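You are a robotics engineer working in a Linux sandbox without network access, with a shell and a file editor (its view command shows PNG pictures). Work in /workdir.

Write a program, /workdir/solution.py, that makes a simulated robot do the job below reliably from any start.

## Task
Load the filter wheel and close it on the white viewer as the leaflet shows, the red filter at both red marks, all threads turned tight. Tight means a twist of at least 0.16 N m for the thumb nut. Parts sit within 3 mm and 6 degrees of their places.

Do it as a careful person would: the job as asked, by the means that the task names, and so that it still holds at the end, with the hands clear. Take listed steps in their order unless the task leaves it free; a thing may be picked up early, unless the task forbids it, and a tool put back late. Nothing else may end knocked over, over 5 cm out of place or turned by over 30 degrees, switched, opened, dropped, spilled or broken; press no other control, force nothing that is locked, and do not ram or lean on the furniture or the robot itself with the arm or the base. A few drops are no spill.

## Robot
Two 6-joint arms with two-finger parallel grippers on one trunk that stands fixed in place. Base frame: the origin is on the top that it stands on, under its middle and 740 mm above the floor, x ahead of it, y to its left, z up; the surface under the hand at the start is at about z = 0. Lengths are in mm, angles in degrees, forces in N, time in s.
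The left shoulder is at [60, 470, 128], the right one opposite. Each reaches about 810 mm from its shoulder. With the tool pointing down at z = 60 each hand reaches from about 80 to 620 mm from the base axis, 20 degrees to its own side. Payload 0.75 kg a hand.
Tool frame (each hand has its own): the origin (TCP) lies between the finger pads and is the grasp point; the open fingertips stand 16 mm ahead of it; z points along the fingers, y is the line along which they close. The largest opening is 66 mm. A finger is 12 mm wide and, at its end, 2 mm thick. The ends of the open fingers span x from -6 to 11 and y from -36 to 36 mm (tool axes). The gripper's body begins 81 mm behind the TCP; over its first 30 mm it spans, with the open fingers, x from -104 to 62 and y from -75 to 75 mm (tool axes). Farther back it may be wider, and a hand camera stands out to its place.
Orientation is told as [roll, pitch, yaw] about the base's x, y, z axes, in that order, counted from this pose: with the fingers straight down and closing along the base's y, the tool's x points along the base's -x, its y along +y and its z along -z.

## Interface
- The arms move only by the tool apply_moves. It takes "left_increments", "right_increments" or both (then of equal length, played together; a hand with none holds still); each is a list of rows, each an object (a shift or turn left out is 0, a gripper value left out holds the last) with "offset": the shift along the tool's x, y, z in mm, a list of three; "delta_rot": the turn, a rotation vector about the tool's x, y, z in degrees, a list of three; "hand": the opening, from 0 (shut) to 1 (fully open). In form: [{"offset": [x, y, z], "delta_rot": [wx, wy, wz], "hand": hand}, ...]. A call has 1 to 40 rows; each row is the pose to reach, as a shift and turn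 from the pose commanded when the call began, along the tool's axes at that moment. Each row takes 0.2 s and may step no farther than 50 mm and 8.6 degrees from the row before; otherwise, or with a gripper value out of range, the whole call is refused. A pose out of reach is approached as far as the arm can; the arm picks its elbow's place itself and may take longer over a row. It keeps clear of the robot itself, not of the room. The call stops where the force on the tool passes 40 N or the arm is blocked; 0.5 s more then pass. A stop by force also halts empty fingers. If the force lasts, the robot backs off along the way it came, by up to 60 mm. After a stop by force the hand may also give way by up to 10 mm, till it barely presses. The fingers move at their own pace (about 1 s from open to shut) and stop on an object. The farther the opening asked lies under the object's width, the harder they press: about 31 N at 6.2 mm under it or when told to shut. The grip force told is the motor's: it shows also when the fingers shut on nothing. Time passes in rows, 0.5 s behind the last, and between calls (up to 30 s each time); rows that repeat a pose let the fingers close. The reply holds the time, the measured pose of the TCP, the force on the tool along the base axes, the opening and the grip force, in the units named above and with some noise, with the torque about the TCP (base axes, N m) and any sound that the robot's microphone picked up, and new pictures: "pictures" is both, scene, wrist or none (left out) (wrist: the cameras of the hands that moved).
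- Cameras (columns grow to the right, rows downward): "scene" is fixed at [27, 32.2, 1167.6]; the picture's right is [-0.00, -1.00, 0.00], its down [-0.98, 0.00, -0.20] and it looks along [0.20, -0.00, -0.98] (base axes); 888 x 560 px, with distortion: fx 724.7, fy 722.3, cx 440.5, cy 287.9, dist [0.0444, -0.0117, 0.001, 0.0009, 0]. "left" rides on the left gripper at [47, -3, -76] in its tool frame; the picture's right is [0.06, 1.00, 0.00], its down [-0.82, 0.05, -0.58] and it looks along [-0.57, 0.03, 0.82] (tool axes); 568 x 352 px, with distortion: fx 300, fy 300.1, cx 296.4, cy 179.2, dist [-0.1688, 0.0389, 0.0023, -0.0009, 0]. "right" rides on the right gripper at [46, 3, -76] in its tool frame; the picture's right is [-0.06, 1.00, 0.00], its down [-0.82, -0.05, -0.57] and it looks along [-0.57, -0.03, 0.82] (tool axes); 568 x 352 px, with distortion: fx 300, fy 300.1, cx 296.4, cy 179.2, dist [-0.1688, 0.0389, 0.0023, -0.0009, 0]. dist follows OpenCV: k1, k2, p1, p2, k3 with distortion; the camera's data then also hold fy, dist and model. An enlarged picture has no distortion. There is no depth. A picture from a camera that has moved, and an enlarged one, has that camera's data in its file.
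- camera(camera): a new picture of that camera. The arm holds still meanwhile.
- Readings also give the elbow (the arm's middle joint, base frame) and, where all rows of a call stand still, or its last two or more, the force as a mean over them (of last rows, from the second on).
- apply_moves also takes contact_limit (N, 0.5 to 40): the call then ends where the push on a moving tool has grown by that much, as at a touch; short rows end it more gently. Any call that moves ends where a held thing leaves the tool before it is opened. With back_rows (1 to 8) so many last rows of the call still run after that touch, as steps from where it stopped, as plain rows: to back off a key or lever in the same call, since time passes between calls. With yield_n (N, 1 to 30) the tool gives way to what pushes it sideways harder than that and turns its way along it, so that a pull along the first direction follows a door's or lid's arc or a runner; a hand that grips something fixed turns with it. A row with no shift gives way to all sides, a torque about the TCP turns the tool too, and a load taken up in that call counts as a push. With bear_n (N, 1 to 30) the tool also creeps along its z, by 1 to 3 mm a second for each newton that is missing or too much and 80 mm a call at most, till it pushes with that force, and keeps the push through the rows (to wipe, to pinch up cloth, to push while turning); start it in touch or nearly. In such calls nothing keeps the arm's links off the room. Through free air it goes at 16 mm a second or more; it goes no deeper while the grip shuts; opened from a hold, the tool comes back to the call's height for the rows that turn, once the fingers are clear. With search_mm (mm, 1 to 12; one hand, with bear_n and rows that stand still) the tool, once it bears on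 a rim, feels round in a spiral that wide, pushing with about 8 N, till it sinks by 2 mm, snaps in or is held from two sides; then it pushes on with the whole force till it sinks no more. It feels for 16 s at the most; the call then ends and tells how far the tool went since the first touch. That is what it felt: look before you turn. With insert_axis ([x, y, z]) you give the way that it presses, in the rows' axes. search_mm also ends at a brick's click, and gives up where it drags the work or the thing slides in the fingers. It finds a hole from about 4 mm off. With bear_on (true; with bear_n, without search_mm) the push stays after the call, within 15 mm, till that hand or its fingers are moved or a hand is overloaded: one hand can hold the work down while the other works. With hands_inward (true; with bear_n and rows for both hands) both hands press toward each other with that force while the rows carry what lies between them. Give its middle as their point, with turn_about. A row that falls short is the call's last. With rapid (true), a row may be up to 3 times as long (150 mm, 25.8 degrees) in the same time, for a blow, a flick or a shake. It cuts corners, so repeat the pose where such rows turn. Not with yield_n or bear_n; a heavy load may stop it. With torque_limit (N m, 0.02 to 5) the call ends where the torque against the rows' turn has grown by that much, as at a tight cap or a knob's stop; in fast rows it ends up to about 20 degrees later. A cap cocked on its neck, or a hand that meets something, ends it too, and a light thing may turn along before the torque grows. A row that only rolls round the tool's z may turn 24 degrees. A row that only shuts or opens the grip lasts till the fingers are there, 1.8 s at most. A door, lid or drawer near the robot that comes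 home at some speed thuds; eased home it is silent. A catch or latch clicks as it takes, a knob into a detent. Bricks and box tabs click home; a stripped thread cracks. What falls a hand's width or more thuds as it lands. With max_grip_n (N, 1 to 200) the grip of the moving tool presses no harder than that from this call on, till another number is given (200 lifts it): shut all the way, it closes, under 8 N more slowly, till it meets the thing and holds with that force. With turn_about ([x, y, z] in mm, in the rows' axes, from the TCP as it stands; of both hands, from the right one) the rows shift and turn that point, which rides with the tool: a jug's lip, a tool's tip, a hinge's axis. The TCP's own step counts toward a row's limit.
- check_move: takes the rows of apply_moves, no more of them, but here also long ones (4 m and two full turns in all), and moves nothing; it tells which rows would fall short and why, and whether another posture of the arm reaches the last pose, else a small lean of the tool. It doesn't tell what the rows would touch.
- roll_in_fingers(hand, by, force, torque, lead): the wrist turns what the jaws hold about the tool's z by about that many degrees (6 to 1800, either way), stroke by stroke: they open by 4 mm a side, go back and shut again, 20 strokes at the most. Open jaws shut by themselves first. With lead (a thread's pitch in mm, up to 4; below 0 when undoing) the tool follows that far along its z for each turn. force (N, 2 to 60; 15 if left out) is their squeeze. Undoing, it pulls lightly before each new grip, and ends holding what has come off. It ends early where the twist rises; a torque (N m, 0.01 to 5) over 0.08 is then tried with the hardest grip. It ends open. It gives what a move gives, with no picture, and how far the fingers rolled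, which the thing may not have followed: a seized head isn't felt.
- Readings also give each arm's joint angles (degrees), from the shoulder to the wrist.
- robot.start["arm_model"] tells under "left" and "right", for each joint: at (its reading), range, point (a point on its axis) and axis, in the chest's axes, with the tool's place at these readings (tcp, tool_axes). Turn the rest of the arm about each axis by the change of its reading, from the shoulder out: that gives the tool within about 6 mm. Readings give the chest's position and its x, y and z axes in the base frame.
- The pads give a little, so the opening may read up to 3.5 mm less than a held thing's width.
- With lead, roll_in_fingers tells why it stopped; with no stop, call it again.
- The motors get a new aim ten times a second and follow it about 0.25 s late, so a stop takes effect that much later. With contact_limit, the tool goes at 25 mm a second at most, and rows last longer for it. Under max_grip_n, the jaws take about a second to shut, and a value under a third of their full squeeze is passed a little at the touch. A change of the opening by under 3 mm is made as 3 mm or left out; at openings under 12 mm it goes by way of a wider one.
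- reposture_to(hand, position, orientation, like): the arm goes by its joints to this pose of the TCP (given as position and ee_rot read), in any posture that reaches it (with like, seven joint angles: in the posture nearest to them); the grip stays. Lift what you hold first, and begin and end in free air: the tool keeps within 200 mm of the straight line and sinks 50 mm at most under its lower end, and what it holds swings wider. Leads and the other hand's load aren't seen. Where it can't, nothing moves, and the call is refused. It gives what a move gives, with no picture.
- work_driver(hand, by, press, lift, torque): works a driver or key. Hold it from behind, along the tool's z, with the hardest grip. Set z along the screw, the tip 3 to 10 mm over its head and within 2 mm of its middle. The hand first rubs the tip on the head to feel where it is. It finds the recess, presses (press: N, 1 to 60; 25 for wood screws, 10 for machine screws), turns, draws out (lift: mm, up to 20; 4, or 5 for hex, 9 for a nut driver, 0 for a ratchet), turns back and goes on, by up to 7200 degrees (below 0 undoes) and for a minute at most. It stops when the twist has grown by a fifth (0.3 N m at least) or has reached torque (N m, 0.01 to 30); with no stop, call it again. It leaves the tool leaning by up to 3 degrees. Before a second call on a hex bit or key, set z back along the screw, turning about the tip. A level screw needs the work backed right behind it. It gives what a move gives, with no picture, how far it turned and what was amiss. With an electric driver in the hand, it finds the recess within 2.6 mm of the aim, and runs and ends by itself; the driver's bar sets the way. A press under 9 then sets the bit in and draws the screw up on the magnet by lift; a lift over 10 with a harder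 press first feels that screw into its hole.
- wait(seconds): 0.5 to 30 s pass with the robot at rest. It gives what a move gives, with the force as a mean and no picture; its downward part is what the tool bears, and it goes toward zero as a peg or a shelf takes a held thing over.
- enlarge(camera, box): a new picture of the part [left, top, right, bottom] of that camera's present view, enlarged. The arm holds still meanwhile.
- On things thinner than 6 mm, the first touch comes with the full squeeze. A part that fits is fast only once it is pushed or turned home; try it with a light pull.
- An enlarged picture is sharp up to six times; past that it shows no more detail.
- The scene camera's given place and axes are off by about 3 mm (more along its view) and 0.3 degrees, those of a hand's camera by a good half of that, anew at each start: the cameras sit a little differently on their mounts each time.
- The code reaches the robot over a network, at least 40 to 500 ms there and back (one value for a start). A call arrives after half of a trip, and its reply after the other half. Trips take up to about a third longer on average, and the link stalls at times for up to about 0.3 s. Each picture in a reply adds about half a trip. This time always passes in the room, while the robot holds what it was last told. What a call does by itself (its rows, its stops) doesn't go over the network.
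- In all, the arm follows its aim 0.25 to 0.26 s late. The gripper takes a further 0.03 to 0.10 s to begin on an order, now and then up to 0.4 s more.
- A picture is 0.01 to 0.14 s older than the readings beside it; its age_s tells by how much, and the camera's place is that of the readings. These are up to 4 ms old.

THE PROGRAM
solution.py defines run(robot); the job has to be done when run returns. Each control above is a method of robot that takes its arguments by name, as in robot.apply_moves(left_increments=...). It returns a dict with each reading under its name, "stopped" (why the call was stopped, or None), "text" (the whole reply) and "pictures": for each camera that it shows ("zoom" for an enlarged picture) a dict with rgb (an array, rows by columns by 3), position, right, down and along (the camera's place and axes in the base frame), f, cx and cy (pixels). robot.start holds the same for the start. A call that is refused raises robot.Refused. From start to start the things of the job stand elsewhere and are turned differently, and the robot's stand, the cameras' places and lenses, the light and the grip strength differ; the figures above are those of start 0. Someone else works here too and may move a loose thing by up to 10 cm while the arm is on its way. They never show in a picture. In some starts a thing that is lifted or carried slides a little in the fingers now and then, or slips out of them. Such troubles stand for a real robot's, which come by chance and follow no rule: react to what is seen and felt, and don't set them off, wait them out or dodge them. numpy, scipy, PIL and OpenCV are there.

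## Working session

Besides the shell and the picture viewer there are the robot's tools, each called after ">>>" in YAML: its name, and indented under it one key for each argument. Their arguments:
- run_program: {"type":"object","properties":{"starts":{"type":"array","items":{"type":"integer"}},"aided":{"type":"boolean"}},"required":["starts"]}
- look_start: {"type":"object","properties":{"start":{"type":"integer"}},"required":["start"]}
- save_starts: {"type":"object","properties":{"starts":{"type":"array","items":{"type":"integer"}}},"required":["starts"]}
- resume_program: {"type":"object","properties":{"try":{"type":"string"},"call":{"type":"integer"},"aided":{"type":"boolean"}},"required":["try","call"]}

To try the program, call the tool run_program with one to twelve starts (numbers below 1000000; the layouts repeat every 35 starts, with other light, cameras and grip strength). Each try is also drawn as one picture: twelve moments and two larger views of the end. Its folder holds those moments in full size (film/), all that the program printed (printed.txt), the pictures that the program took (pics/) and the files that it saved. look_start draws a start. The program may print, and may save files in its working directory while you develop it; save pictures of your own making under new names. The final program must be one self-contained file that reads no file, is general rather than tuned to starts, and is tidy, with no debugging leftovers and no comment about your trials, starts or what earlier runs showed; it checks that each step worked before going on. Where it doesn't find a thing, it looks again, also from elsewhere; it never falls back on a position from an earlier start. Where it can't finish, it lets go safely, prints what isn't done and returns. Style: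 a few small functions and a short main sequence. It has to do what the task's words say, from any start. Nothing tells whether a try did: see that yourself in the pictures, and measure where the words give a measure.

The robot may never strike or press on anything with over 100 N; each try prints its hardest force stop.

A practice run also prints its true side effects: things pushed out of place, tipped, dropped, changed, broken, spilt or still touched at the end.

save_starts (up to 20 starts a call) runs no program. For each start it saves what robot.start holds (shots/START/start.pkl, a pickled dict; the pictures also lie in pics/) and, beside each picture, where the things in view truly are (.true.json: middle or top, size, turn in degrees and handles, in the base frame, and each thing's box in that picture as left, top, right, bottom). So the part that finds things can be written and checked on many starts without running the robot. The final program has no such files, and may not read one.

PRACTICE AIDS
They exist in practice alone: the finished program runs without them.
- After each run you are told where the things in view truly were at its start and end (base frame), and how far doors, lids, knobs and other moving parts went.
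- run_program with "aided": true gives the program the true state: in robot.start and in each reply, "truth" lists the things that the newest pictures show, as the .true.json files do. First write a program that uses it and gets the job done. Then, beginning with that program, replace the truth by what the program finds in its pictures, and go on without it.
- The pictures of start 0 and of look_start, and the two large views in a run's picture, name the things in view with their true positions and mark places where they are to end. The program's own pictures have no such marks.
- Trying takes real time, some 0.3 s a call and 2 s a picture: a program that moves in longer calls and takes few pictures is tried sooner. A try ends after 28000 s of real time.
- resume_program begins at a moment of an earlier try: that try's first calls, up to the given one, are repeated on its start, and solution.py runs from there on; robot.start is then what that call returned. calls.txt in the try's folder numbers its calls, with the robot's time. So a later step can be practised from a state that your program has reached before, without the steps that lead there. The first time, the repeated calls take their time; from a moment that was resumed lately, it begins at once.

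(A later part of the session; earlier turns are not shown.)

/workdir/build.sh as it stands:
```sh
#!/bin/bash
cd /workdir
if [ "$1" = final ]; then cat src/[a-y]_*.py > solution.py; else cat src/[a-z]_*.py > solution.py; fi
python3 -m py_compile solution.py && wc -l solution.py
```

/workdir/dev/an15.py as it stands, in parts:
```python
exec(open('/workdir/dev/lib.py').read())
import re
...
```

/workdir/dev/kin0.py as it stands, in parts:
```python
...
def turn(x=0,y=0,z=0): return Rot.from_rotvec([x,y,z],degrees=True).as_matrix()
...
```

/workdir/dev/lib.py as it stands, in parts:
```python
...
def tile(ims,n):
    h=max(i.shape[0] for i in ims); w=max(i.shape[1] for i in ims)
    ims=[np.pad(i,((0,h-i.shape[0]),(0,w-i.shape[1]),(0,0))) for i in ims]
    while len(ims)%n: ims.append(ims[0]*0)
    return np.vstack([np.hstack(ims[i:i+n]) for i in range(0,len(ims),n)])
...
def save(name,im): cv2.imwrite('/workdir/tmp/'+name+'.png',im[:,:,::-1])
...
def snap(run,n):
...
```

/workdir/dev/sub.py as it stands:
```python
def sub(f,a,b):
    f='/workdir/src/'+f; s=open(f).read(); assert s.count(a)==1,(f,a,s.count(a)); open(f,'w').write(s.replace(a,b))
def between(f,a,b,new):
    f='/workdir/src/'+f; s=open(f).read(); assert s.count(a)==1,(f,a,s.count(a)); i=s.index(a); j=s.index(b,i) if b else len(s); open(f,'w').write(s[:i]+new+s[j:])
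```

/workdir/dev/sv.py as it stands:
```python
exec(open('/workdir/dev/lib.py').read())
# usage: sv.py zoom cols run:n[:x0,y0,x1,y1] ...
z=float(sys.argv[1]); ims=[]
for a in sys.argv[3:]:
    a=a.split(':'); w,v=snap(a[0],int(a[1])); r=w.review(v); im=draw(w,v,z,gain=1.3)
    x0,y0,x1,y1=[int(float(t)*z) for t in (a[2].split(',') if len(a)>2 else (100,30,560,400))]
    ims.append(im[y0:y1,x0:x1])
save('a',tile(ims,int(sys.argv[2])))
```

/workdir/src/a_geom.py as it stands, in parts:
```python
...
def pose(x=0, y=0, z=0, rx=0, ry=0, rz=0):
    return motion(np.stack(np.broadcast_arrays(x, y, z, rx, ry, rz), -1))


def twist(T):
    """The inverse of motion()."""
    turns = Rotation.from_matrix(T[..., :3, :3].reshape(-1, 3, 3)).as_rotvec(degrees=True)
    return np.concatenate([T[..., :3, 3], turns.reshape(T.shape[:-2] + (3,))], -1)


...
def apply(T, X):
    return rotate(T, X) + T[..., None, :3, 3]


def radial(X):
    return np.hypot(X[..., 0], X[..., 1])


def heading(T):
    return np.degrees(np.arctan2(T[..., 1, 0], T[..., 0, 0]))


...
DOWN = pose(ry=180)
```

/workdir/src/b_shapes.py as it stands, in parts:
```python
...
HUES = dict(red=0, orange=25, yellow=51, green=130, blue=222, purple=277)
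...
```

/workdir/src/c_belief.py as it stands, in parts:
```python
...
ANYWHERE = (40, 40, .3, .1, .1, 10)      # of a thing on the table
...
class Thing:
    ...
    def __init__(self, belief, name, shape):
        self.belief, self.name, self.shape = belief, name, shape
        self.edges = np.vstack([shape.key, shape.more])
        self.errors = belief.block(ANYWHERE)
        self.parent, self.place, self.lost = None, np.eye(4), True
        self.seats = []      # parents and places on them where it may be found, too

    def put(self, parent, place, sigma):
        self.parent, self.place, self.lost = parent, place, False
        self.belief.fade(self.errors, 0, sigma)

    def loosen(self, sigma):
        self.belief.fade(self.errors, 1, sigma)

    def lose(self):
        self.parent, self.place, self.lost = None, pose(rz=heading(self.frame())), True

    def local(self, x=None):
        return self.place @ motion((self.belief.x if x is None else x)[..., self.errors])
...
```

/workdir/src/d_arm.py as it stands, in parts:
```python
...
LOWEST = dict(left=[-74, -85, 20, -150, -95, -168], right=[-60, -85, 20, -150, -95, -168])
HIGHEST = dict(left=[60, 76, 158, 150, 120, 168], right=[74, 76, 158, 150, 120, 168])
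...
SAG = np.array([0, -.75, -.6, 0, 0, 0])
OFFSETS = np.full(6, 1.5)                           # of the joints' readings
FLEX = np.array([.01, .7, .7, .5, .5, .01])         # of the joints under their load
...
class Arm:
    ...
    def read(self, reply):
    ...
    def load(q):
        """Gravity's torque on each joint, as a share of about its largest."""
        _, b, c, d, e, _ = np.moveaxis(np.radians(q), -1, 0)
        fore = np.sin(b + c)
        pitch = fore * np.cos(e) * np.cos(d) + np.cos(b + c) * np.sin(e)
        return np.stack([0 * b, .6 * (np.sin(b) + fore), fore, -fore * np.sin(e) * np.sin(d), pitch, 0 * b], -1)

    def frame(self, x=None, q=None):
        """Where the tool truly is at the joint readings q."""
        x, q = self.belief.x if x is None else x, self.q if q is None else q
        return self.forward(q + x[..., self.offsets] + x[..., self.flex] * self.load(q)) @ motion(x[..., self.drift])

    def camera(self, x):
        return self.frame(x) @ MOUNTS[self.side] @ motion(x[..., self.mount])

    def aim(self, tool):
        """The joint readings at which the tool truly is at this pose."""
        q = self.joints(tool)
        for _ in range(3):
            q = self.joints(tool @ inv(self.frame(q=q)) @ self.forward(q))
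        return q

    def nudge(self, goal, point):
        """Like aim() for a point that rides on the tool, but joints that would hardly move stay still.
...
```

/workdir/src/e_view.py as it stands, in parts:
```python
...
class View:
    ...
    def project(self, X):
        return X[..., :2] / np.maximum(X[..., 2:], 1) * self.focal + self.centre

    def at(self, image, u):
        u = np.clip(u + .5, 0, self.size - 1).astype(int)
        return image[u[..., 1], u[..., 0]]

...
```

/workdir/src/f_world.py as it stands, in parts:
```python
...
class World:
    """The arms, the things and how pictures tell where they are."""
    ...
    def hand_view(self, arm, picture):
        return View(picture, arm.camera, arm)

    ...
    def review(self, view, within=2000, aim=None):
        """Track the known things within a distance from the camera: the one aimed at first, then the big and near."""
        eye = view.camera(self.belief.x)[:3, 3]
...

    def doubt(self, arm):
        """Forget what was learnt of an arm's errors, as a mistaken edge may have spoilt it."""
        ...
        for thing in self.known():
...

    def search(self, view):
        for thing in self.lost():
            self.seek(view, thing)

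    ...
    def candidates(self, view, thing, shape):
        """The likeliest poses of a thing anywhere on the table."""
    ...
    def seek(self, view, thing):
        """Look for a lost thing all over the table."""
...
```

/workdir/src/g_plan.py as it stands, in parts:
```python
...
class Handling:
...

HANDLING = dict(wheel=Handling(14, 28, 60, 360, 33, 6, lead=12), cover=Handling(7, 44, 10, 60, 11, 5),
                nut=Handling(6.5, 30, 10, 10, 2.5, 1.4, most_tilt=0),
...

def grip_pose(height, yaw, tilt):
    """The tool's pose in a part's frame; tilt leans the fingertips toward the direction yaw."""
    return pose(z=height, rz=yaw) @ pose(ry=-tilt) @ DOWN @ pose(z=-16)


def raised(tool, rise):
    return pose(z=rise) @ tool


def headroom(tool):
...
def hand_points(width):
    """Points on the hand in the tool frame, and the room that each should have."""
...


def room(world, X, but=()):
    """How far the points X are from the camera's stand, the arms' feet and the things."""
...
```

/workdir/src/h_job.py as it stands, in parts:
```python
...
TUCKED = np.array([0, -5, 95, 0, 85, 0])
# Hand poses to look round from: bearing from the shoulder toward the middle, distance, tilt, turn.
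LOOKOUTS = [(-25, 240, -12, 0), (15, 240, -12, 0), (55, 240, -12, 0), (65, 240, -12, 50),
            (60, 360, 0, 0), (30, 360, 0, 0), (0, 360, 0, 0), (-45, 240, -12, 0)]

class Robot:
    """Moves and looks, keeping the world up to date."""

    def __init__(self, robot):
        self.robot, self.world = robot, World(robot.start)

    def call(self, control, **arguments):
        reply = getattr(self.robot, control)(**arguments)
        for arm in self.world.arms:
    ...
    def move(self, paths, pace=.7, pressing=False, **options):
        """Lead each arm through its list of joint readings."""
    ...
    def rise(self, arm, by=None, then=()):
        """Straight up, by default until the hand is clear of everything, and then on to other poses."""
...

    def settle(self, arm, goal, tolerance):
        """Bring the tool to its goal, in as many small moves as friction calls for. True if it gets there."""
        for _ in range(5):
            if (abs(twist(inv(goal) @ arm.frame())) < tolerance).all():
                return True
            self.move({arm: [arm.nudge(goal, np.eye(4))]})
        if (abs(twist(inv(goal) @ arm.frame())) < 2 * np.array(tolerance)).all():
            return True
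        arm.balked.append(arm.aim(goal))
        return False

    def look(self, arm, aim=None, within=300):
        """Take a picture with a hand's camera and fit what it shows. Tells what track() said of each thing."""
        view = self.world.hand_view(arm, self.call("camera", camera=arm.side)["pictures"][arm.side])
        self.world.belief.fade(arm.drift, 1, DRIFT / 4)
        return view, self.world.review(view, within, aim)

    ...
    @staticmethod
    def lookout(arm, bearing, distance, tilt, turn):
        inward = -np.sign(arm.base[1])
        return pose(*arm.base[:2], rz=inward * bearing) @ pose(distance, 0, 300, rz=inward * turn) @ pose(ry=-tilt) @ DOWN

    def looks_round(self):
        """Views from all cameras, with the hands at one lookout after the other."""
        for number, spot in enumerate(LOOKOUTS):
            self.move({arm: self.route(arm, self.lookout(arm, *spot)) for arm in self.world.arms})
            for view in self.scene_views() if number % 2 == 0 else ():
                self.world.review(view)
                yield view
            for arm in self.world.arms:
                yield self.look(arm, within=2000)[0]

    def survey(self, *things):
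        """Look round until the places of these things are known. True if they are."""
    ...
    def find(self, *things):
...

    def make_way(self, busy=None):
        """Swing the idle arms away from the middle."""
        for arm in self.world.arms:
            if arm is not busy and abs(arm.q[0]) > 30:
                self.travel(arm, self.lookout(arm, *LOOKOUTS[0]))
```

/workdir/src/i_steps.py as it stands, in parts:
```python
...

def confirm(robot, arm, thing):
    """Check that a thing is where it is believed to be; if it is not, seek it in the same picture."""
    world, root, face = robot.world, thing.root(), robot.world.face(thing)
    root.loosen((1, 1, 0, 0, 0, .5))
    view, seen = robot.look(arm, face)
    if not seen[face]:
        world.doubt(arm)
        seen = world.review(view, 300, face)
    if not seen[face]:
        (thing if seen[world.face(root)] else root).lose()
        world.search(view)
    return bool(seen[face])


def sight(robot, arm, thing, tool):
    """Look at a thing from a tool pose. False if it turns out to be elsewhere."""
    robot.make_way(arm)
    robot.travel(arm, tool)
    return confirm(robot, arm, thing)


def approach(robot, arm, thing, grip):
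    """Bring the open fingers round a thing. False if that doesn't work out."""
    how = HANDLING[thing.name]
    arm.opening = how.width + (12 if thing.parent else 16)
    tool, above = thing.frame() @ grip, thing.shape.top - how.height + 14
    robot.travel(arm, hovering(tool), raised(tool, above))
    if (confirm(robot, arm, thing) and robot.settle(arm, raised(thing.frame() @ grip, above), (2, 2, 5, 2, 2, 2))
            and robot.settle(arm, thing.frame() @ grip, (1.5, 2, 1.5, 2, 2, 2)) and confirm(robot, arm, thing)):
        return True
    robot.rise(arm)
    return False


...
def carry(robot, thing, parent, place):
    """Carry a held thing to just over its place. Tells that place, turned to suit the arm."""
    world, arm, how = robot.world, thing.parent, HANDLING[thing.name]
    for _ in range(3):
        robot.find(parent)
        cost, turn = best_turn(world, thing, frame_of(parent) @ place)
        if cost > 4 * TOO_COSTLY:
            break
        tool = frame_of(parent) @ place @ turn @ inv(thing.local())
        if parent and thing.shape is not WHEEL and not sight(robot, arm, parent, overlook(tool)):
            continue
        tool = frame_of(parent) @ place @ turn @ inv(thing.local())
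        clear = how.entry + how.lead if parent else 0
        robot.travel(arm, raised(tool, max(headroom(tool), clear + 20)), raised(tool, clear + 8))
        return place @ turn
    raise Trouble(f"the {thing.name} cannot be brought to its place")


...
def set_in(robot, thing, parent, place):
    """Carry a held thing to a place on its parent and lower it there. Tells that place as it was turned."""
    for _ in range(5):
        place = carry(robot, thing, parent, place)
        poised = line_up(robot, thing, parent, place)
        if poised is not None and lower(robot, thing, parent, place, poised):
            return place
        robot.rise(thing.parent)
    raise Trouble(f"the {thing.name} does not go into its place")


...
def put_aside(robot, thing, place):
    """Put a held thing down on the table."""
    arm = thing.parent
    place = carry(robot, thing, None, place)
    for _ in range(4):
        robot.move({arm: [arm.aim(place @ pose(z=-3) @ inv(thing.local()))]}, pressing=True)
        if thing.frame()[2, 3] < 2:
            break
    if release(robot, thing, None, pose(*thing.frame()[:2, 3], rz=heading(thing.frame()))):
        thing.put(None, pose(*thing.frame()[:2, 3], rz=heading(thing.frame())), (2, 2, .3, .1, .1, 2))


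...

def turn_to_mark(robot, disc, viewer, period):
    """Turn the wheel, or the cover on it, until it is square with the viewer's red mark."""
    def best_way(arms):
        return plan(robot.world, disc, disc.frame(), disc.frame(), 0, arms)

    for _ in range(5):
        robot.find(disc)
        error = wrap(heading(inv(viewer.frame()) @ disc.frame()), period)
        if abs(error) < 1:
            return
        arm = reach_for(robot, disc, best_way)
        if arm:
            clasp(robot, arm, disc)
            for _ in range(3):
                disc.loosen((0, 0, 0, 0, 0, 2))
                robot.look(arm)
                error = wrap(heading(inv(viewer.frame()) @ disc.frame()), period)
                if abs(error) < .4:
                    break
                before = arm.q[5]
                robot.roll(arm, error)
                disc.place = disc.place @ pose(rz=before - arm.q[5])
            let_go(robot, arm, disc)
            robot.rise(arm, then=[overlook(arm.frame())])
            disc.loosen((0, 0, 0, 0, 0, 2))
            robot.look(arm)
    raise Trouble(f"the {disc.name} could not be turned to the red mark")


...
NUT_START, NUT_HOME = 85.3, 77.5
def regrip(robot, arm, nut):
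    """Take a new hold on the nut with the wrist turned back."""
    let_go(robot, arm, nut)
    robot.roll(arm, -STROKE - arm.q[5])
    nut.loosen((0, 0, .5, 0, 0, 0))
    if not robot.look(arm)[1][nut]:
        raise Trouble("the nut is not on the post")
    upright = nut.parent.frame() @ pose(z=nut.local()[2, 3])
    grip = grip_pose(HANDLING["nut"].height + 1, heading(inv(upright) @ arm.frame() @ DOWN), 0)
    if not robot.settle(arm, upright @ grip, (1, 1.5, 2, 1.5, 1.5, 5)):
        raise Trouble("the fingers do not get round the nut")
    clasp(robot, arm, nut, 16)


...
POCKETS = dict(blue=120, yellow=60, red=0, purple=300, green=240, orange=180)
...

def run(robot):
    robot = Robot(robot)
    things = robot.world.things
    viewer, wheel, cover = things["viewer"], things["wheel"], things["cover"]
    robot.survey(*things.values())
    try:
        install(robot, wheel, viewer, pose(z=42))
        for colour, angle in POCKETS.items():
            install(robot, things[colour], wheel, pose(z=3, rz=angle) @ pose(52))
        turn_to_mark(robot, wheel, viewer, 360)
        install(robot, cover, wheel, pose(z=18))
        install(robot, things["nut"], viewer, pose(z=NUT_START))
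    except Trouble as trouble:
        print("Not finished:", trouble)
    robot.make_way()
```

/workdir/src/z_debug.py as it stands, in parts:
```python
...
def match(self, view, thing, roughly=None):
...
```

>>> resume_program:
  try: "021_start53"
  call: 99

```text
start 53: the program ran to its end; ended at 183 s after 14 calls; force stops 0; side effects: fw wheel is still touched; fw blue is still touched; picture: runs/023_start53/film.png
truly, at the start (base frame, mm): filter viewer middle [321.0, 19.0, 44.0], turned 6.0 degrees; filter wheel middle [353.0, 293.0, 15.0], turned -67.0 degrees; red filter middle [222.0, -427.0, 8.0], turned 128.0 degrees; yellow filter middle [200.0, 349.0, 8.0], turned 156.0 degrees; blue filter middle [197.0, 434.0, 8.0], turned -13.0 degrees; green filter middle [155.0, -35.0, 8.0], turned -42.0 degrees; purple filter middle [209.0, -157.0, 8.0], turned 15.0 degrees; wheel cover middle [358.0, -206.0, 8.0], turned 122.0 degrees; thumb nut middle [520.0, 348.0, 9.0], turned 142.0 degrees; leaflet middle [585.0, 11.0, 133.0], turned -92.0 degrees
truly, at the end (base frame, mm): filter viewer middle [321.0, 19.0, 44.0], turned 6.0 degrees; filter wheel middle [321.0, 19.0, 57.0], turned 3.0 degrees; red filter middle [222.0, -427.0, 8.0], turned 128.0 degrees; yellow filter middle [200.0, 349.0, 8.0], turned 156.0 degrees; blue filter middle [365.0, 48.0, 56.0], turned 82.0 degrees; orange filter middle [452.0, -395.0, 8.0], turned 155.0 degrees; green filter middle [155.0, -35.0, 8.0], turned -42.0 degrees; purple filter middle [209.0, -157.0, 8.0], turned 15.0 degrees; wheel cover middle [358.0, -206.0, 8.0], turned 122.0 degrees; thumb nut middle [520.0, 348.0, 9.0], turned 142.0 degrees; leaflet middle [585.0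, 11.0, 133.0], turned -92.0 degrees
```

```bash
cd /workdir; cut -c1-230 runs/023_start53/log.txt | grep -v " mv "; ls runs/023_start53
```

```text
162 c2  v1 whe 0.67/1/w0.19/b3 [-0.  -0.  -0.4  0.2 -0.3 -0.5] | whe 0.67/1/w0.19/b13 [-0.  -0.  -0.4  0.2 -0.3 -0.5] | blu 0.96/0/w0.78/b1 [-0.  -0.  -0.1 -0.1 -0.  -0. ] | vie 0.85/0/w0.08/b1 [-0.   0.   0.   0.   0.1 -0.1]
162 c2  seat [367.4  46.7  45. ] blue [367.3  47.7  50.3] viewer [324.6  16.7  -0.2] tool [366.4  52.7  71.6  98.2 132.  -17.3] [[-0.27, 0.96, 0.08], [0.91, 0.29, -0.31], [-0.32, -0.01, -0.95]]
162 c2  [(45, 30, 190), (75, 30, 190), (75, 45, 190), (90, 30, 190), (90, 45, 150), (90, 45, 190), (105, 30, 190)]
169 c4  v2 whe 0.73/3/w0.39/b4 [-0.9 -6.   0.4 -0.3  0.5  0.3] | whe 0.72/2/w0.38/b5 [-0.4 -6.8  0.6 -0.3  0.3 -0.7] | cov 0.97/12/w0.26/b2 [ 2.   2.1 -0.1 -0.1 -0.1 -0.5] | gre 0.92/5/w0.29/b2 [-0.5  0.6  1.4 -0.1  0.2 -0.2] | bl
175 c8  v3 cov 0.97/2/w0.17/b5 [-1.3 -0.3 -0.9  0.1  0.1  0. ] | whe 0.64/4/w0.24/b1 [ 0.1 -0.1 -0.7 -0.2  0.4  0.1] | whe 0.74/2/w0.27/b3 [ 3.  -2.2  0.3 -0.2  0.2  2.1] | blu 0.91/0/w0.93/b1 | vie 0.87/2/w0.36/b0 [-0.   0.1  0.4
180 c12  v4 cov 1.00/2/w0.14/b4 [-0.2 -1.3 -0.3  0.  -0.3  0.1] | whe 0.74/7/w0.24/b1 | whe 0.87/3/w0.28/b3 | blu 0.93/0/w0.91/b1 | vie 0.61/1/w0.15/b2
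calls.txt
end.pkl
film
film.png
log.txt
pics
printed.txt
side105.png
side45.png
side75.png
solution.py
v001.pkl
v002.pkl
v003.pkl
v004.pkl
```

```bash
cd /workdir; python3 -c "
import cv2,numpy as np
ims=[cv2.imread(f'runs/023_start53/side{a}.png') for a in (45,75,105)]
cv2.imwrite('tmp/a.png',np.hstack(ims)); print(ims[0].shape)"
```

```text
(351, 568, 3)
```

View /workdir/tmp/a.png

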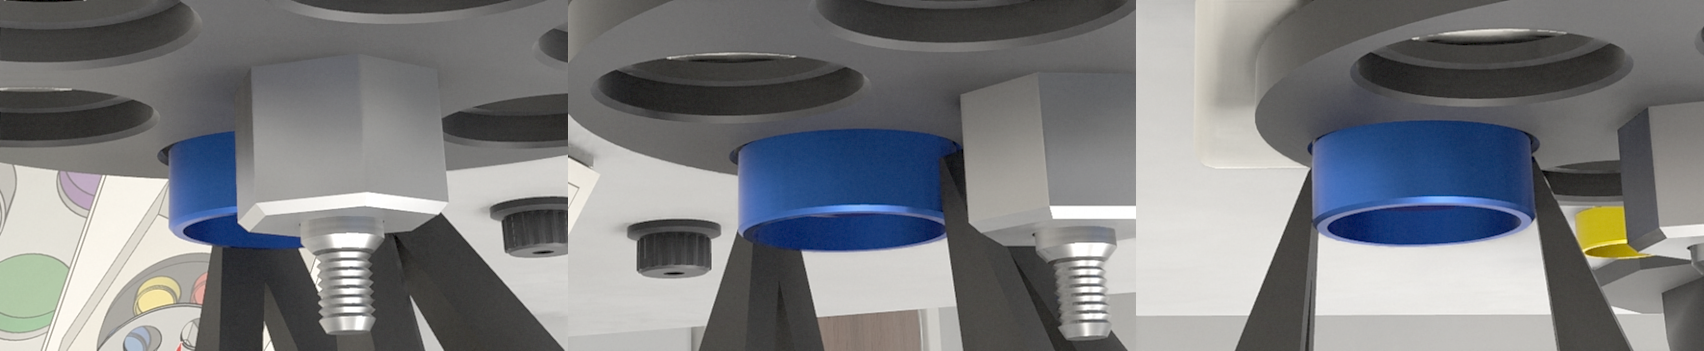

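```bash
cd /workdir; python3 -c "
import cv2,numpy as np
a=cv2.imread('runs/023_start53/side75.png')[110:230,330:450]; b=cv2.imread('runs/023_start53/side105.png')[110:230,350:470]; c=cv2.imread('runs/023_start53/side105.png')[110:230,130:250]
im=np.hstack([a,b,c]); im=np.clip(im.astype(float)*1.8,0,255).astype(np.uint8)
cv2.imwrite('tmp/a.png',cv2.resize(im[::-1,::-1],None,fx=3.5,fy=3.5,interpolation=cv2.INTER_CUBIC))"
```

```text
(no output)
```

View /workdir/tmp/a.png

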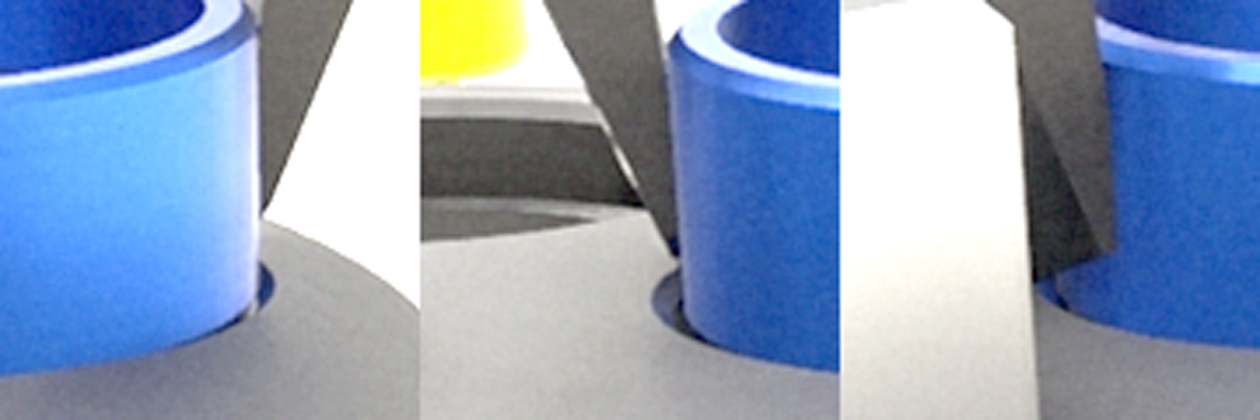

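```bash
cd /workdir; grep -E "found" runs/021_start50/log.txt | cut -c1-70 | paste -sd'|'; cat > dev/an16.py <<'E'
exec(open('/workdir/dev/lib.py').read())
run,name,x,y,n1=sys.argv[1],sys.argv[2],float(sys.argv[3]),float(sys.argv[4]),int(sys.argv[5]); ims=[]
for n in range(1,n1):
    w,v=snap(run,n); X=apply(inv(v.camera(w.belief.x)),np.array([[x,y,8.]])); u=v.project(X)[0]
    if X[0,2]>0 and (u>30).all() and (u<v.size-30).all():
        t=w.things[name]
        c=w.candidates(v,t,t.shape); info=[]
        for pl in c:
            if norm(pl[:2,3]-[x,y])<25:
                t.put(None,pl,ANYWHERE); r=w.match(v,t,(2.8,2.8,99,99,99,4)); info.append(r and (round(r.share,2),round(r.whole,2),round(r.score,2),round(r.surprise)))
        print(n,u.round(),len(c),info, 'hsv',v.at(v.hsv,u[None]).round())
        a=cv2.getRectSubPix(v.rgb,(90,90),tuple(map(float,u))); a=cv2.resize(a.astype(np.uint8),None,fx=1.6,fy=1.6); cv2.putText(a,str(n),(2,14),0,.5,(255,0,0)); ims.append(a)
save('a',tile(ims,9))
E
python3 dev/an16.py 021_start50 yellow 200 488 45
```

```text
5 c2  v1 found leaflet [512.5  -1.4   0. ] 0|5 c2  v1 found wheel [333.9 271.9   0. ] 78|5 c2  v1 found cover [ 373.5 -286.4   -0. ] -26|5 c2  v1 found red [ 221.1 -428.7   -0. ] 11|5 c2  v1 found green [ 164.4 -176.6   -0. ] 0|5 c2  v1 found blue [527.1 494.7  -0. ] 0|5 c2  v1 found purple [ 166.6 -263.6   -0. ] 7|5 c2  v1 found nut [ 91.6 207.4  -0. ] 0|5 c3  v2 found viewer [353.4  -4.8  -0. ] 153|5 c3  v2 found orange [ 233.9 -366.9   -0. ] 6|256 c171   TROUBLE not found: yellow
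1 [318. 501.] 4 [(np.float64(0.39), np.float64(0.4), np.float64(0.08), 0)] hsv [[41.  1. 80.]]
3 [114. 508.] 1 [(np.float64(0.38), np.float64(0.38), np.float64(0.13), 0)] hsv [[38.  0. 93.]]
4 [363. 407.] 1 [(np.float64(0.38), np.float64(0.38), np.float64(0.28), 0)] hsv [[ 26.   0. 103.]]
7 [522. 512.] 2 [(np.float64(0.37), np.float64(0.37), np.float64(0.13), 0)] hsv [[ 22.   0. 108.]]
12 [318. 501.] 2 [(np.float64(0.25), np.float64(0.25), np.float64(0.04), 0), (np.float64(0.1), np.float64(0.1), np.float64(0.24), 0)] hsv [[32.  0. 95.]]
14 [114. 504.] 3 [(np.float64(0.22), np.float64(0.22), np.float64(0.06), 0)] hsv [[312.   0.  89.]]
15 [364. 401.] 1 [(np.float64(0.23), np.float64(0.23), np.float64(0.08), 0)] hsv [[13.  0. 91.]]
18 [524. 507.] 3 [(np.float64(0.22), np.float64(0.22), np.float64(0.04), 0)] hsv [[57.  0. 98.]]
23 [319. 502.] 0 [] hsv [[111.   0.  68.]]
25 [115. 504.] 1 [] hsv [[48.  0. 67.]]
26 [364. 401.] 0 [] hsv [[32.  0. 77.]]
29 [524. 507.] 1 [] hsv [[321.   0.  85.]]
31 [523. 341.] 1 [] hsv [[63.  0. 14.]]
34 [319. 502.] 0 [] hsv [[292.   0.  91.]]
36 [114. 505.] 0 [] hsv [[ 9.  0. 82.]]
37 [365. 402.] 0 [] hsv [[46.  0. 89.]]
40 [525. 506.] 1 [] hsv [[335.   0.  98.]]
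```

View /workdir/tmp/a.png

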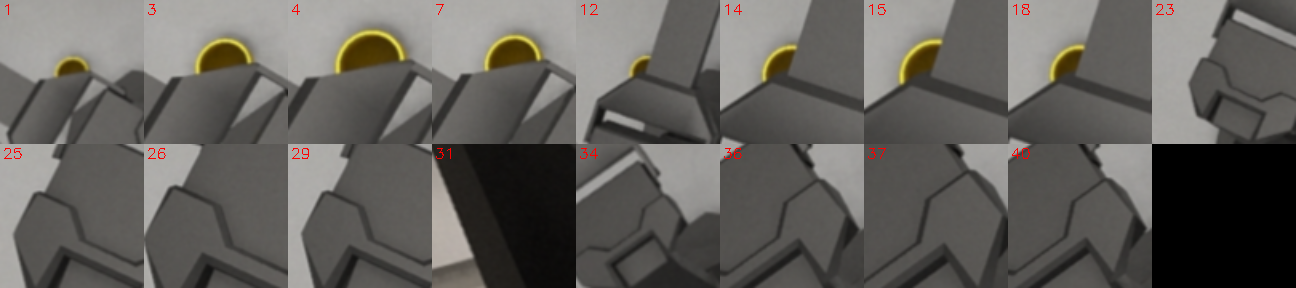

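```bash
cd /workdir; cat > dev/an17.py <<'E'
exec(open('/workdir/dev/lib.py').read())
S=pickle.load(open('/workdir/shots/0/start.pkl','rb')); w=World(S)
def cover(spots):
    G=np.mgrid[40:601:40,-600:601:40,8:9].reshape(3,-1).T.astype(float); seen=np.zeros(len(G),int)
    ring=np.array([[22*np.cos(a),22*np.sin(a),0] for a in np.arange(8)*np.pi/4])
    for k,spot in enumerate(spots):
        for arm in w.arms:
            tool=Robot.lookout(arm,*spot); q=arm.aim(tool); arm.q=q
            ok=(q>np.array(LOWEST[arm.side])+3).all() and (q<np.array(HIGHEST[arm.side])-3).all()
            if not ok: print('BAD',spot,arm.side,q)
            v=w.hand_view(arm,S['pictures'][arm.side]); X=apply(inv(v.camera(w.belief.x)),(G[:,None]+ring).reshape(-1,3)).reshape(len(G),8,3)
            good=v.at(v.free,v.project(X)).all(1)&(X[...,2].min(1)>0)&(norm(X[:,0],axis=1)<620)
            seen+=good
    r=room(w,G*[1,1,0])
    for row,rr in zip(seen.reshape(15,31)[::-1,::-1],r.reshape(15,31)[::-1,::-1]): print(''.join('#' if b<15 else (str(min(a,9)) if a else '.') for a,b in zip(row,rr)))
cover(LOOKOUTS)
print()
cover(eval(sys.argv[1]))
E
python3 dev/an17.py "[(-45, 240, -12, 0), (-10, 240, -30, 0), (35, 240, -30, 0), (65, 240, -12, 50),(65,240,-30,0),(60, 360, 0, 0), (30, 360, 0, 0), (0, 360, 0, 0)]"; python3 - <<'E'
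import glob,json,numpy as np
P=[]
for f in glob.glob('/workdir/shots/*/pics/*scene*.true.json')+glob.glob('/workdir/shots/*/*scene*.true.json'):
    d=json.load(open(f)); d=d if isinstance(d,list) else d.get('things',d)
    for t in d:
        if 'filter' in t['name'] and 'viewer' not in t['name'] and 'wheel' not in t['name'] or 'nut' in t['name']: P.append(t['centre'][:2])
P=np.array(P); print(len(P),P.min(0),P.max(0), np.sort(np.hypot(P[:,0]-60,abs(P[:,1])-470))[:8])
E
```

```text
BAD (65, 240, -12, 50) left [-71.8   -4.67  82.64   8.75 110.62  45.67]
BAD (65, 240, -12, 50) right [ 71.8   -4.66  82.63  -8.75 110.62 -45.67]
1323221133221222221223311223232
132332113322243.333223321233231
1323531334434324234344331354231
2324543454555344434554443354332
2214553454553444443553543554222
1113333344554444444554433333111
2123433225555544455555223343212
3333333213565566655653223333333
3332222233345566665433322222333
2211112233333465643333322111122
2.....1233445532345443311.....2
..###..22233333233233222..###..
.#####.12232233433223221.#####.
.######11232224442223211######.
.######1.12333###33321.1######.

BAD (-10, 240, -30, 0) left [ 10.     8.04  73.89  -0.   128.07  -0.  ]
BAD (-10, 240, -30, 0) right [-10.     8.05  73.87   0.   128.08   0.  ]
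BAD (35, 240, -30, 0) left [-35.     8.04  73.89  -0.   128.07  -0.  ]
BAD (35, 240, -30, 0) right [ 35.     8.05  73.87   0.   128.08  -0.  ]
BAD (65, 240, -12, 50) left [-71.8   -4.67  82.64   8.75 110.62  45.67]
BAD (65, 240, -12, 50) right [ 71.8   -4.66  82.63  -8.75 110.62 -45.67]
BAD (65, 240, -30, 0) left [-65.     8.04  73.89  -0.   128.07   0.  ]
BAD (65, 240, -30, 0) right [ 65.     8.05  73.87   0.   128.08   0.  ]
.22211..221112222211122..112221
.22332..2211232.22211221.23322.
133342.33333321212333333.243331
2333533444544222223454443254432
2234533344652222222564433354332
1223312235554222234555322133222
2233311125565522255655211133322
3433221123675444445663211223343
3342321145544454554355411232433
3323333344332243522334433333233
2223333343445444444443433332222
11###334223334444433322433###11
1#####2332333446543332332#####1
.######33332224442223333######.
.######3212334###4332123######.
243 [  13. -554.] [590. 555.] [135.08515833 140.16062214 140.16062214 140.45639893 141.65097952
 144.51643505 147.62791064 148.86235253]
```

```bash
cd /workdir; python3 - <<'E'
exec(open('dev/sub.py').read())
between('h_job.py',"# Hand poses to look round from","class Robot:",'''# Hand poses to look round from: bearing from the shoulder toward the middle, distance, height, tilt, turn.
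PARKED = (-25, 240, 300, -12, 0)
LOOKOUTS = [(-45, 240, 300, -12, 0), (-10, 200, 200, -25, 0), (55, 240, 300, -12, 0), (35, 200, 200, -25, 0),
            (62, 240, 300, -12, 50), (60, 360, 300, 0, 0), (0, 360, 300, 0, 0), (30, 360, 300, 0, 0)]


''')
between('h_job.py',"    def lookout(","    def looks_round",'''    def lookout(arm, bearing, distance, height, tilt, turn):
        inward = -np.sign(arm.base[1])
        place = pose(*arm.base[:2], rz=inward * bearing) @ pose(distance, 0, height, rz=inward * turn)
        return place @ pose(ry=-tilt) @ DOWN

''')
sub('h_job.py',"self.lookout(arm, *LOOKOUTS[0]))","self.lookout(arm, *PARKED))")
E
python3 dev/an17.py "[(-45, 240, 300, -12, 0), (-10, 200, 200, -25, 0)]" | head -19; python3 - <<'E'
exec(open('/workdir/dev/lib.py').read())
S=pickle.load(open('/workdir/shots/0/start.pkl','rb')); w=World(S); arm=w.arms[0]
for s in LOOKOUTS:
    T=Robot.lookout(arm,*s); q=arm.aim(T); print(s,q,(norm(apply(T,hand_points(66)[0])-arm.base*[1,1,0],axis=1)).min(), room(w,apply(T,hand_points(66)[0])).min())
print(arm.base,arm.links)
E
```

```text
.22211..221112222211122..112221
.22221..2211243.33311221.12222.
.22242.22333432424544322.24322.
1224532334555334334554332254321
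2224542334553344433554333454322
1123322235553444443555322233211
1123312126655544455566212133212
3322112134665566655664412112233
2331.222554455666654445222.1332
2322213343243465632422433122232
1122223433334432344332343222211
11###113223223323322322211###11
.#####1232322334332232321#####.
.######22332224442223322######.
.######1.22433###33322.1######.

...............................
...............................
....1.....................1....
(-45, 240, 300, -12, 0) [ 45.    -2.27  80.39   0.   113.88   0.  ] 368.86506780163614 178.44320474539586
(-10, 200, 200, -25, 0) [ 10.    -2.06 102.16  -0.   104.9   -0.  ] 268.0504027736476 131.61326297789202
(55, 240, 300, -12, 0) [-55.    -2.27  80.39   0.   113.88  -0.  ] 368.8650678016362 178.44320474539595
(35, 200, 200, -25, 0) [-35.    -2.06 102.16  -0.   104.9   -0.  ] 268.0504027736476 131.61326297789202
(62, 240, 300, -12, 50) [-68.8   -4.67  82.64   8.75 110.62  45.67] 353.2259407922463 139.49253130216383
(60, 360, 300, 0, 0) [-60.    13.07  62.69   0.   104.24   0.  ] 455.18897174689994 180.0696035576099
(0, 360, 300, 0, 0) [  0.    13.07  62.69   0.   104.24   0.  ] 455.1889717468999 243.0
(30, 360, 300, 0, 0) [-30.    13.07  62.69   0.   104.24  -0.  ] 455.1889717468999 243.0
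[ 60.1 470.  128. ] [305.83 300.05 199.72]
```

```bash
cd /workdir; python3 - <<'E'
exec(open('dev/sub.py').read())
between('g_plan.py',"HANDLING = dict(","CARRY =",'''HANDLING = dict(wheel=Handling(15, 28, 60, 360, 33, 6, lead=12), cover=Handling(8.5, 44, 10, 60, 11, 5),
                nut=Handling(8, 30, 10, 10, 2.5, 1.4, most_tilt=0),
                **{colour: Handling(9.5, 40, 10, 10, 5, 3.5) for colour in HUES})
''')
between('g_plan.py',"def grip_pose(","def raised",'''def grip_pose(height, yaw, tilt):
    """The tool's pose in a part's frame; tilt leans the fingertips toward the direction yaw.

    A leaning finger grips nearer to its lower corner, which keeps that corner off the ground.
    """
    return pose(z=height, rz=yaw) @ pose(ry=-tilt) @ DOWN @ pose(-np.minimum(tilt, 30) / 10, z=-16)


''')
sub('i_steps.py','HANDLING["nut"].height + 1,','HANDLING["nut"].height,')
sub('d_arm.py',"OFFSETS = np.full(6, 1.5)                           # of","OFFSETS = np.array([1.3, .8, .8, 2.4, 2.1, 2.4])    # of")
between('h_job.py',"    def settle(","    def look(",'''    def settle(self, arm, goal, tolerance):
        """Bring the tool to its goal, in as many small moves as friction calls for. True if it gets there."""
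        miss = twist(inv(goal) @ arm.frame())
        for _ in range(5):
            if (abs(miss) < tolerance).all():
                break
            self.move({arm: [arm.nudge(goal, np.eye(4))]})
            before, miss = miss, twist(inv(goal) @ arm.frame())
            if norm(miss[:3]) > max(4.5, .8 * norm(before[:3])):
                break
        if (abs(miss) < 2 * np.array(tolerance)).all():
            return True
        arm.balked.append(arm.aim(goal))
        return False

''')
between('i_steps.py',"def confirm(","def sight(",'''def confirm(robot, arm, thing):
    """Check that a thing is where it is believed to be; if it is not, make of the picture what can be made."""
    world, root, face = robot.world, thing.root(), robot.world.face(thing)
    root.loosen((1, 1, 0, 0, 0, .5))
    view, seen = robot.look(arm, face)
    missing = thing if seen[world.face(root)] else root
    if not seen[face] and not world.found_elsewhere(view, missing):
        world.doubt(arm)
        if not world.review(view, 300, face)[face]:
            missing.lose()
            world.search(view)
    return bool(seen[face])


''')
between('i_steps.py',"    if (confirm(robot, arm, thing) and robot.settle(","    robot.rise(arm)\n    return False",'''    if confirm(robot, arm, thing) and robot.settle(arm, raised(thing.frame() @ grip, above), (2, 2, 5, 2, 2, 2)):
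        robot.move({arm: [arm.nudge(raised(thing.frame() @ grip, 1), np.eye(4))]})
        if confirm(robot, arm, thing) and robot.settle(arm, thing.frame() @ grip, (1.5, 2, 1.5, 2, 2, 2)):
            return True
''')
sub('i_steps.py',"    for _ in range(5):\n        place = carry(","    for _ in range(4):\n        place = carry(")
sub('f_world.py',"    def search(self, view):",'''    def found_elsewhere(self, view, thing):
        """True if the picture shows a thing well away from its believed place; otherwise nothing changes."""
        belief, believed = self.belief, thing.frame()
        before = belief.x.copy(), belief.P.copy(), thing.parent, thing.place, False
        thing.lose()
        self.seek(view, thing)
        if not thing.lost and radial((thing.frame() - believed)[:3, 3]) > 12:
            return True
        belief.x, belief.P, thing.parent, thing.place, thing.lost = before
        return False

    def search(self, view):''')
E
./build.sh; cat > dev/an18.py <<'E'
exec(open('/workdir/dev/lib.py').read())
# replay confirm() offline on views where a thing had been moved
class R:
    def look(s,arm,aim): return v,w.review(v,300,aim)
for run,n,name in eval(sys.argv[1]):
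    w,v=snap(run,n); R.world=w; arm=[a for a in w.arms if v.camera==a.camera][0]; t=w.things[name]; b=t.frame()[:3,3]; o=w.belief.x[arm.offsets].copy()
    r=confirm(R(),arm,t); print(run,n,name,r,'lost' if t.lost else t.frame()[:3,3]-b, w.belief.x[arm.offsets]-o)
E
grep -B1 -h DOUBT runs/02[01]_*/log.txt | cut -c1-150 | head -30; grep -c DOUBT runs/02[01]_*/log.txt
```

```text
1446 solution.py
333 c256    v102 red 0.00/0/w0.00/b3 [ 0. -0.  0.  0.  0.  0.] | red 0.00/0/w0.00/b11 [ 0. -0. -0. -0. -0.  0.] | cov 1.00/1/w0.16/b2 [ 0.3  0.1  0.3 
333 c256    DOUBT right
--
233 c181    v75 gre 0.00/0/w0.00/b4 [ 0.  0.  0. -0.  0.  0.] | gre 0.04/3/w0.03/b11 [-1.5  6.9  0.1 -0.  -0.   0.1]
233 c181    DOUBT left
--
243 c190    v76 gre 0.21/7/w0.21/b4 [ 0.2  7.9  3.5  0.9  0.9 -2. ] | gre 0.29/26/w0.29/b6 [-13.9  16.2   7.9   0.9   2.6  -1. ] | nut 0.00/0/w0.00/b1
243 c190    DOUBT left
--
272 c188    v70 ora 0.00/0/w0.00/b3 [ 0.  0.  0.  0.  0. -0.] | ora 0.04/10/w0.04/b13 [-13.1   2.3  -0.   -0.   -0.   -0.4]
272 c188    DOUBT right
--
245 c195    v72 gre 0.00/0/w0.00/b3 [ 0.  0.  0. -0. -0. -0.] | gre 0.00/0/w0.00/b11 [ 0.  0.  0. -0. -0.  0.]
245 c195    DOUBT right
runs/020_start36/log.txt:0
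runs/020_start40/log.txt:0
runs/020_start41/log.txt:0
runs/020_start42/log.txt:0
runs/020_start43/log.txt:0
runs/020_start44/log.txt:0
runs/020_start45/log.txt:0
runs/020_start46/log.txt:0
runs/021_start46/log.txt:0
runs/021_start47/log.txt:1
runs/021_start48/log.txt:2
runs/021_start50/log.txt:0
runs/021_start51/log.txt:0
runs/021_start52/log.txt:0
runs/021_start53/log.txt:0
runs/021_start54/log.txt:1
runs/021_start55/log.txt:0
runs/021_start56/log.txt:1
```

```bash
cd /workdir; python3 dev/an18.py "[('021_start47',102,'red'),('021_start48',75,'green'),('021_start54',70,'orange'),('021_start56',72,'green')]"; python3 dev/sv.py 0.8 4 021_start47:102:20,20,630,410 021_start48:75:20,20,630,410 021_start54:70:20,20,630,410 021_start56:72:20,20,630,410
```

```text
021_start47 102 red False lost [-0.68  0.33  0.19  2.45 -1.58 -0.19]
021_start48 75 green False [-6.83 10.96  0.01] [ 3.67  0.61 -1.   -2.51 -5.12 -4.21]
021_start54 70 orange False lost [-0.53 -0.72  0.8   1.43  0.63 -3.53]
021_start56 72 green False lost [-1.04  0.03  0.07  3.37 -0.83 -1.05]
```

View /workdir/tmp/a.png

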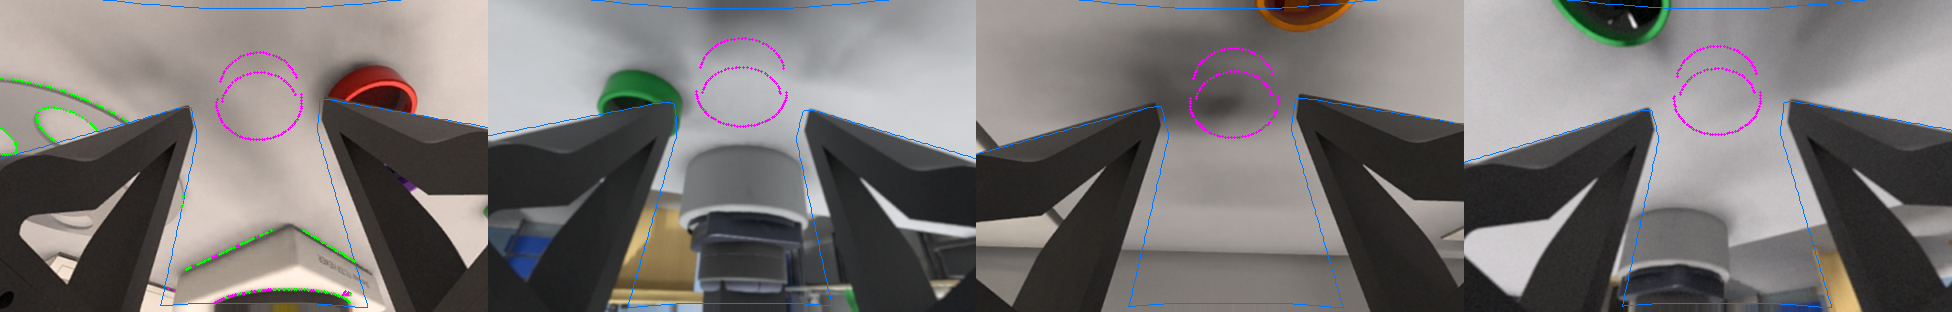

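```bash
cd /workdir; python3 - <<'E'
exec(open('dev/sub.py').read())
between('f_world.py',"    def found_elsewhere(","    def search(self, view):","")
between('i_steps.py',"def confirm(","def sight(",'''def confirm(robot, arm, thing):
    """Check that a thing is where it is believed to be; if it is not, seek it in the same picture."""
    world, root, face = robot.world, thing.root(), robot.world.face(thing)
    root.loosen((1, 1, 0, 0, 0, .5))
    view, seen = robot.look(arm, face)
    if not seen[face]:
        missing = thing if seen[world.face(root)] else root
        missing.lose()
        if missing.losses > 1:
            world.doubt(arm)
        world.search(view)
    return bool(seen[face])


''')
sub('c_belief.py',"        self.parent, self.place, self.lost = None, pose(rz=heading(self.frame())), True\n","        self.parent, self.place, self.lost = None, pose(rz=heading(self.frame())), True\n        self.losses += 1\n")
sub('c_belief.py',"        self.parent, self.place, self.lost = None, np.eye(4), True\n","        self.parent, self.place, self.lost, self.losses = None, np.eye(4), True, 0\n")
sub('i_steps.py',"    for _ in range(3):\n        robot.find(parent)","    for _ in range(4):\n        robot.find(parent)")
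between('i_steps.py',"def run(robot):",None,'''def steps(robot):
    """The leaflet's steps: what each brings about, and the call that does it."""
    things = robot.world.things
    viewer, wheel = things["viewer"], things["wheel"]
    yield "the wheel on the viewer", install, wheel, viewer, pose(z=42)
    for colour, angle in POCKETS.items():
        yield f"the {colour} filter in its pocket", install, things[colour], wheel, pose(z=3, rz=angle) @ pose(52)
    yield "the red filter at the viewer's red mark", turn_to_mark, wheel, viewer
    yield "the cover on the wheel", install, things["cover"], wheel, pose(z=18)
    yield "the thumb nut tight", install, things["nut"], viewer, pose(z=NUT_START)


def run(robot):
    robot = Robot(robot)
    to_do = list(steps(robot))
    try:
        robot.survey(*robot.world.things.values())
        while to_do:
            _, step, *parts = to_do[0]
            step(robot, *parts)
            to_do.pop(0)
    except Trouble as trouble:
        print(f"Stopped, as {trouble}. Not done:", ", ".join(result for result, *_ in to_do))
    robot.make_way()
''')
sub('i_steps.py',"def turn_to_mark(robot, disc, viewer, period):","def turn_to_mark(robot, disc, viewer, period=360):")
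E
./build.sh; cat > dev/an19.py <<'E'
exec(open('/workdir/dev/lib.py').read())
ims=[]
for run in sorted(glob.glob('/workdir/runs/02[01]_*'))[4:16]:
    best=None
    for n in range(1,60):
        try: p,side,st=pickle.load(open(f'{run}/v{n:03d}.pkl','rb'))
        except Exception: break
        if side or n>10 or st['things']['leaflet'][2]['lost']: continue
        w,v=snap(run.split('/')[-1],n); T=inv(v.camera(w.belief.x))@w.things['leaflet'].frame()
        c=v.project(apply(T,np.array([[155,211,265],[155,-211,265],[3,-211,5],[3,211,5.]]))).astype(np.float32)
        H=cv2.getPerspectiveTransform(c,np.float32([[0,0],[420,0],[420,300],[0,300]]))
        f=cv2.warpPerspective(v.free.astype(np.uint8),H,(420,300)).mean()*v.focal[0]**.2
        if best is None or f>best[0]: best=(f,cv2.warpPerspective(v.rgb,H,(420,300)).astype(np.uint8))
    if best: ims.append(best[1])
save('a',tile(ims,4))
E
python3 dev/an19.py
```

```text
1445 solution.py
```

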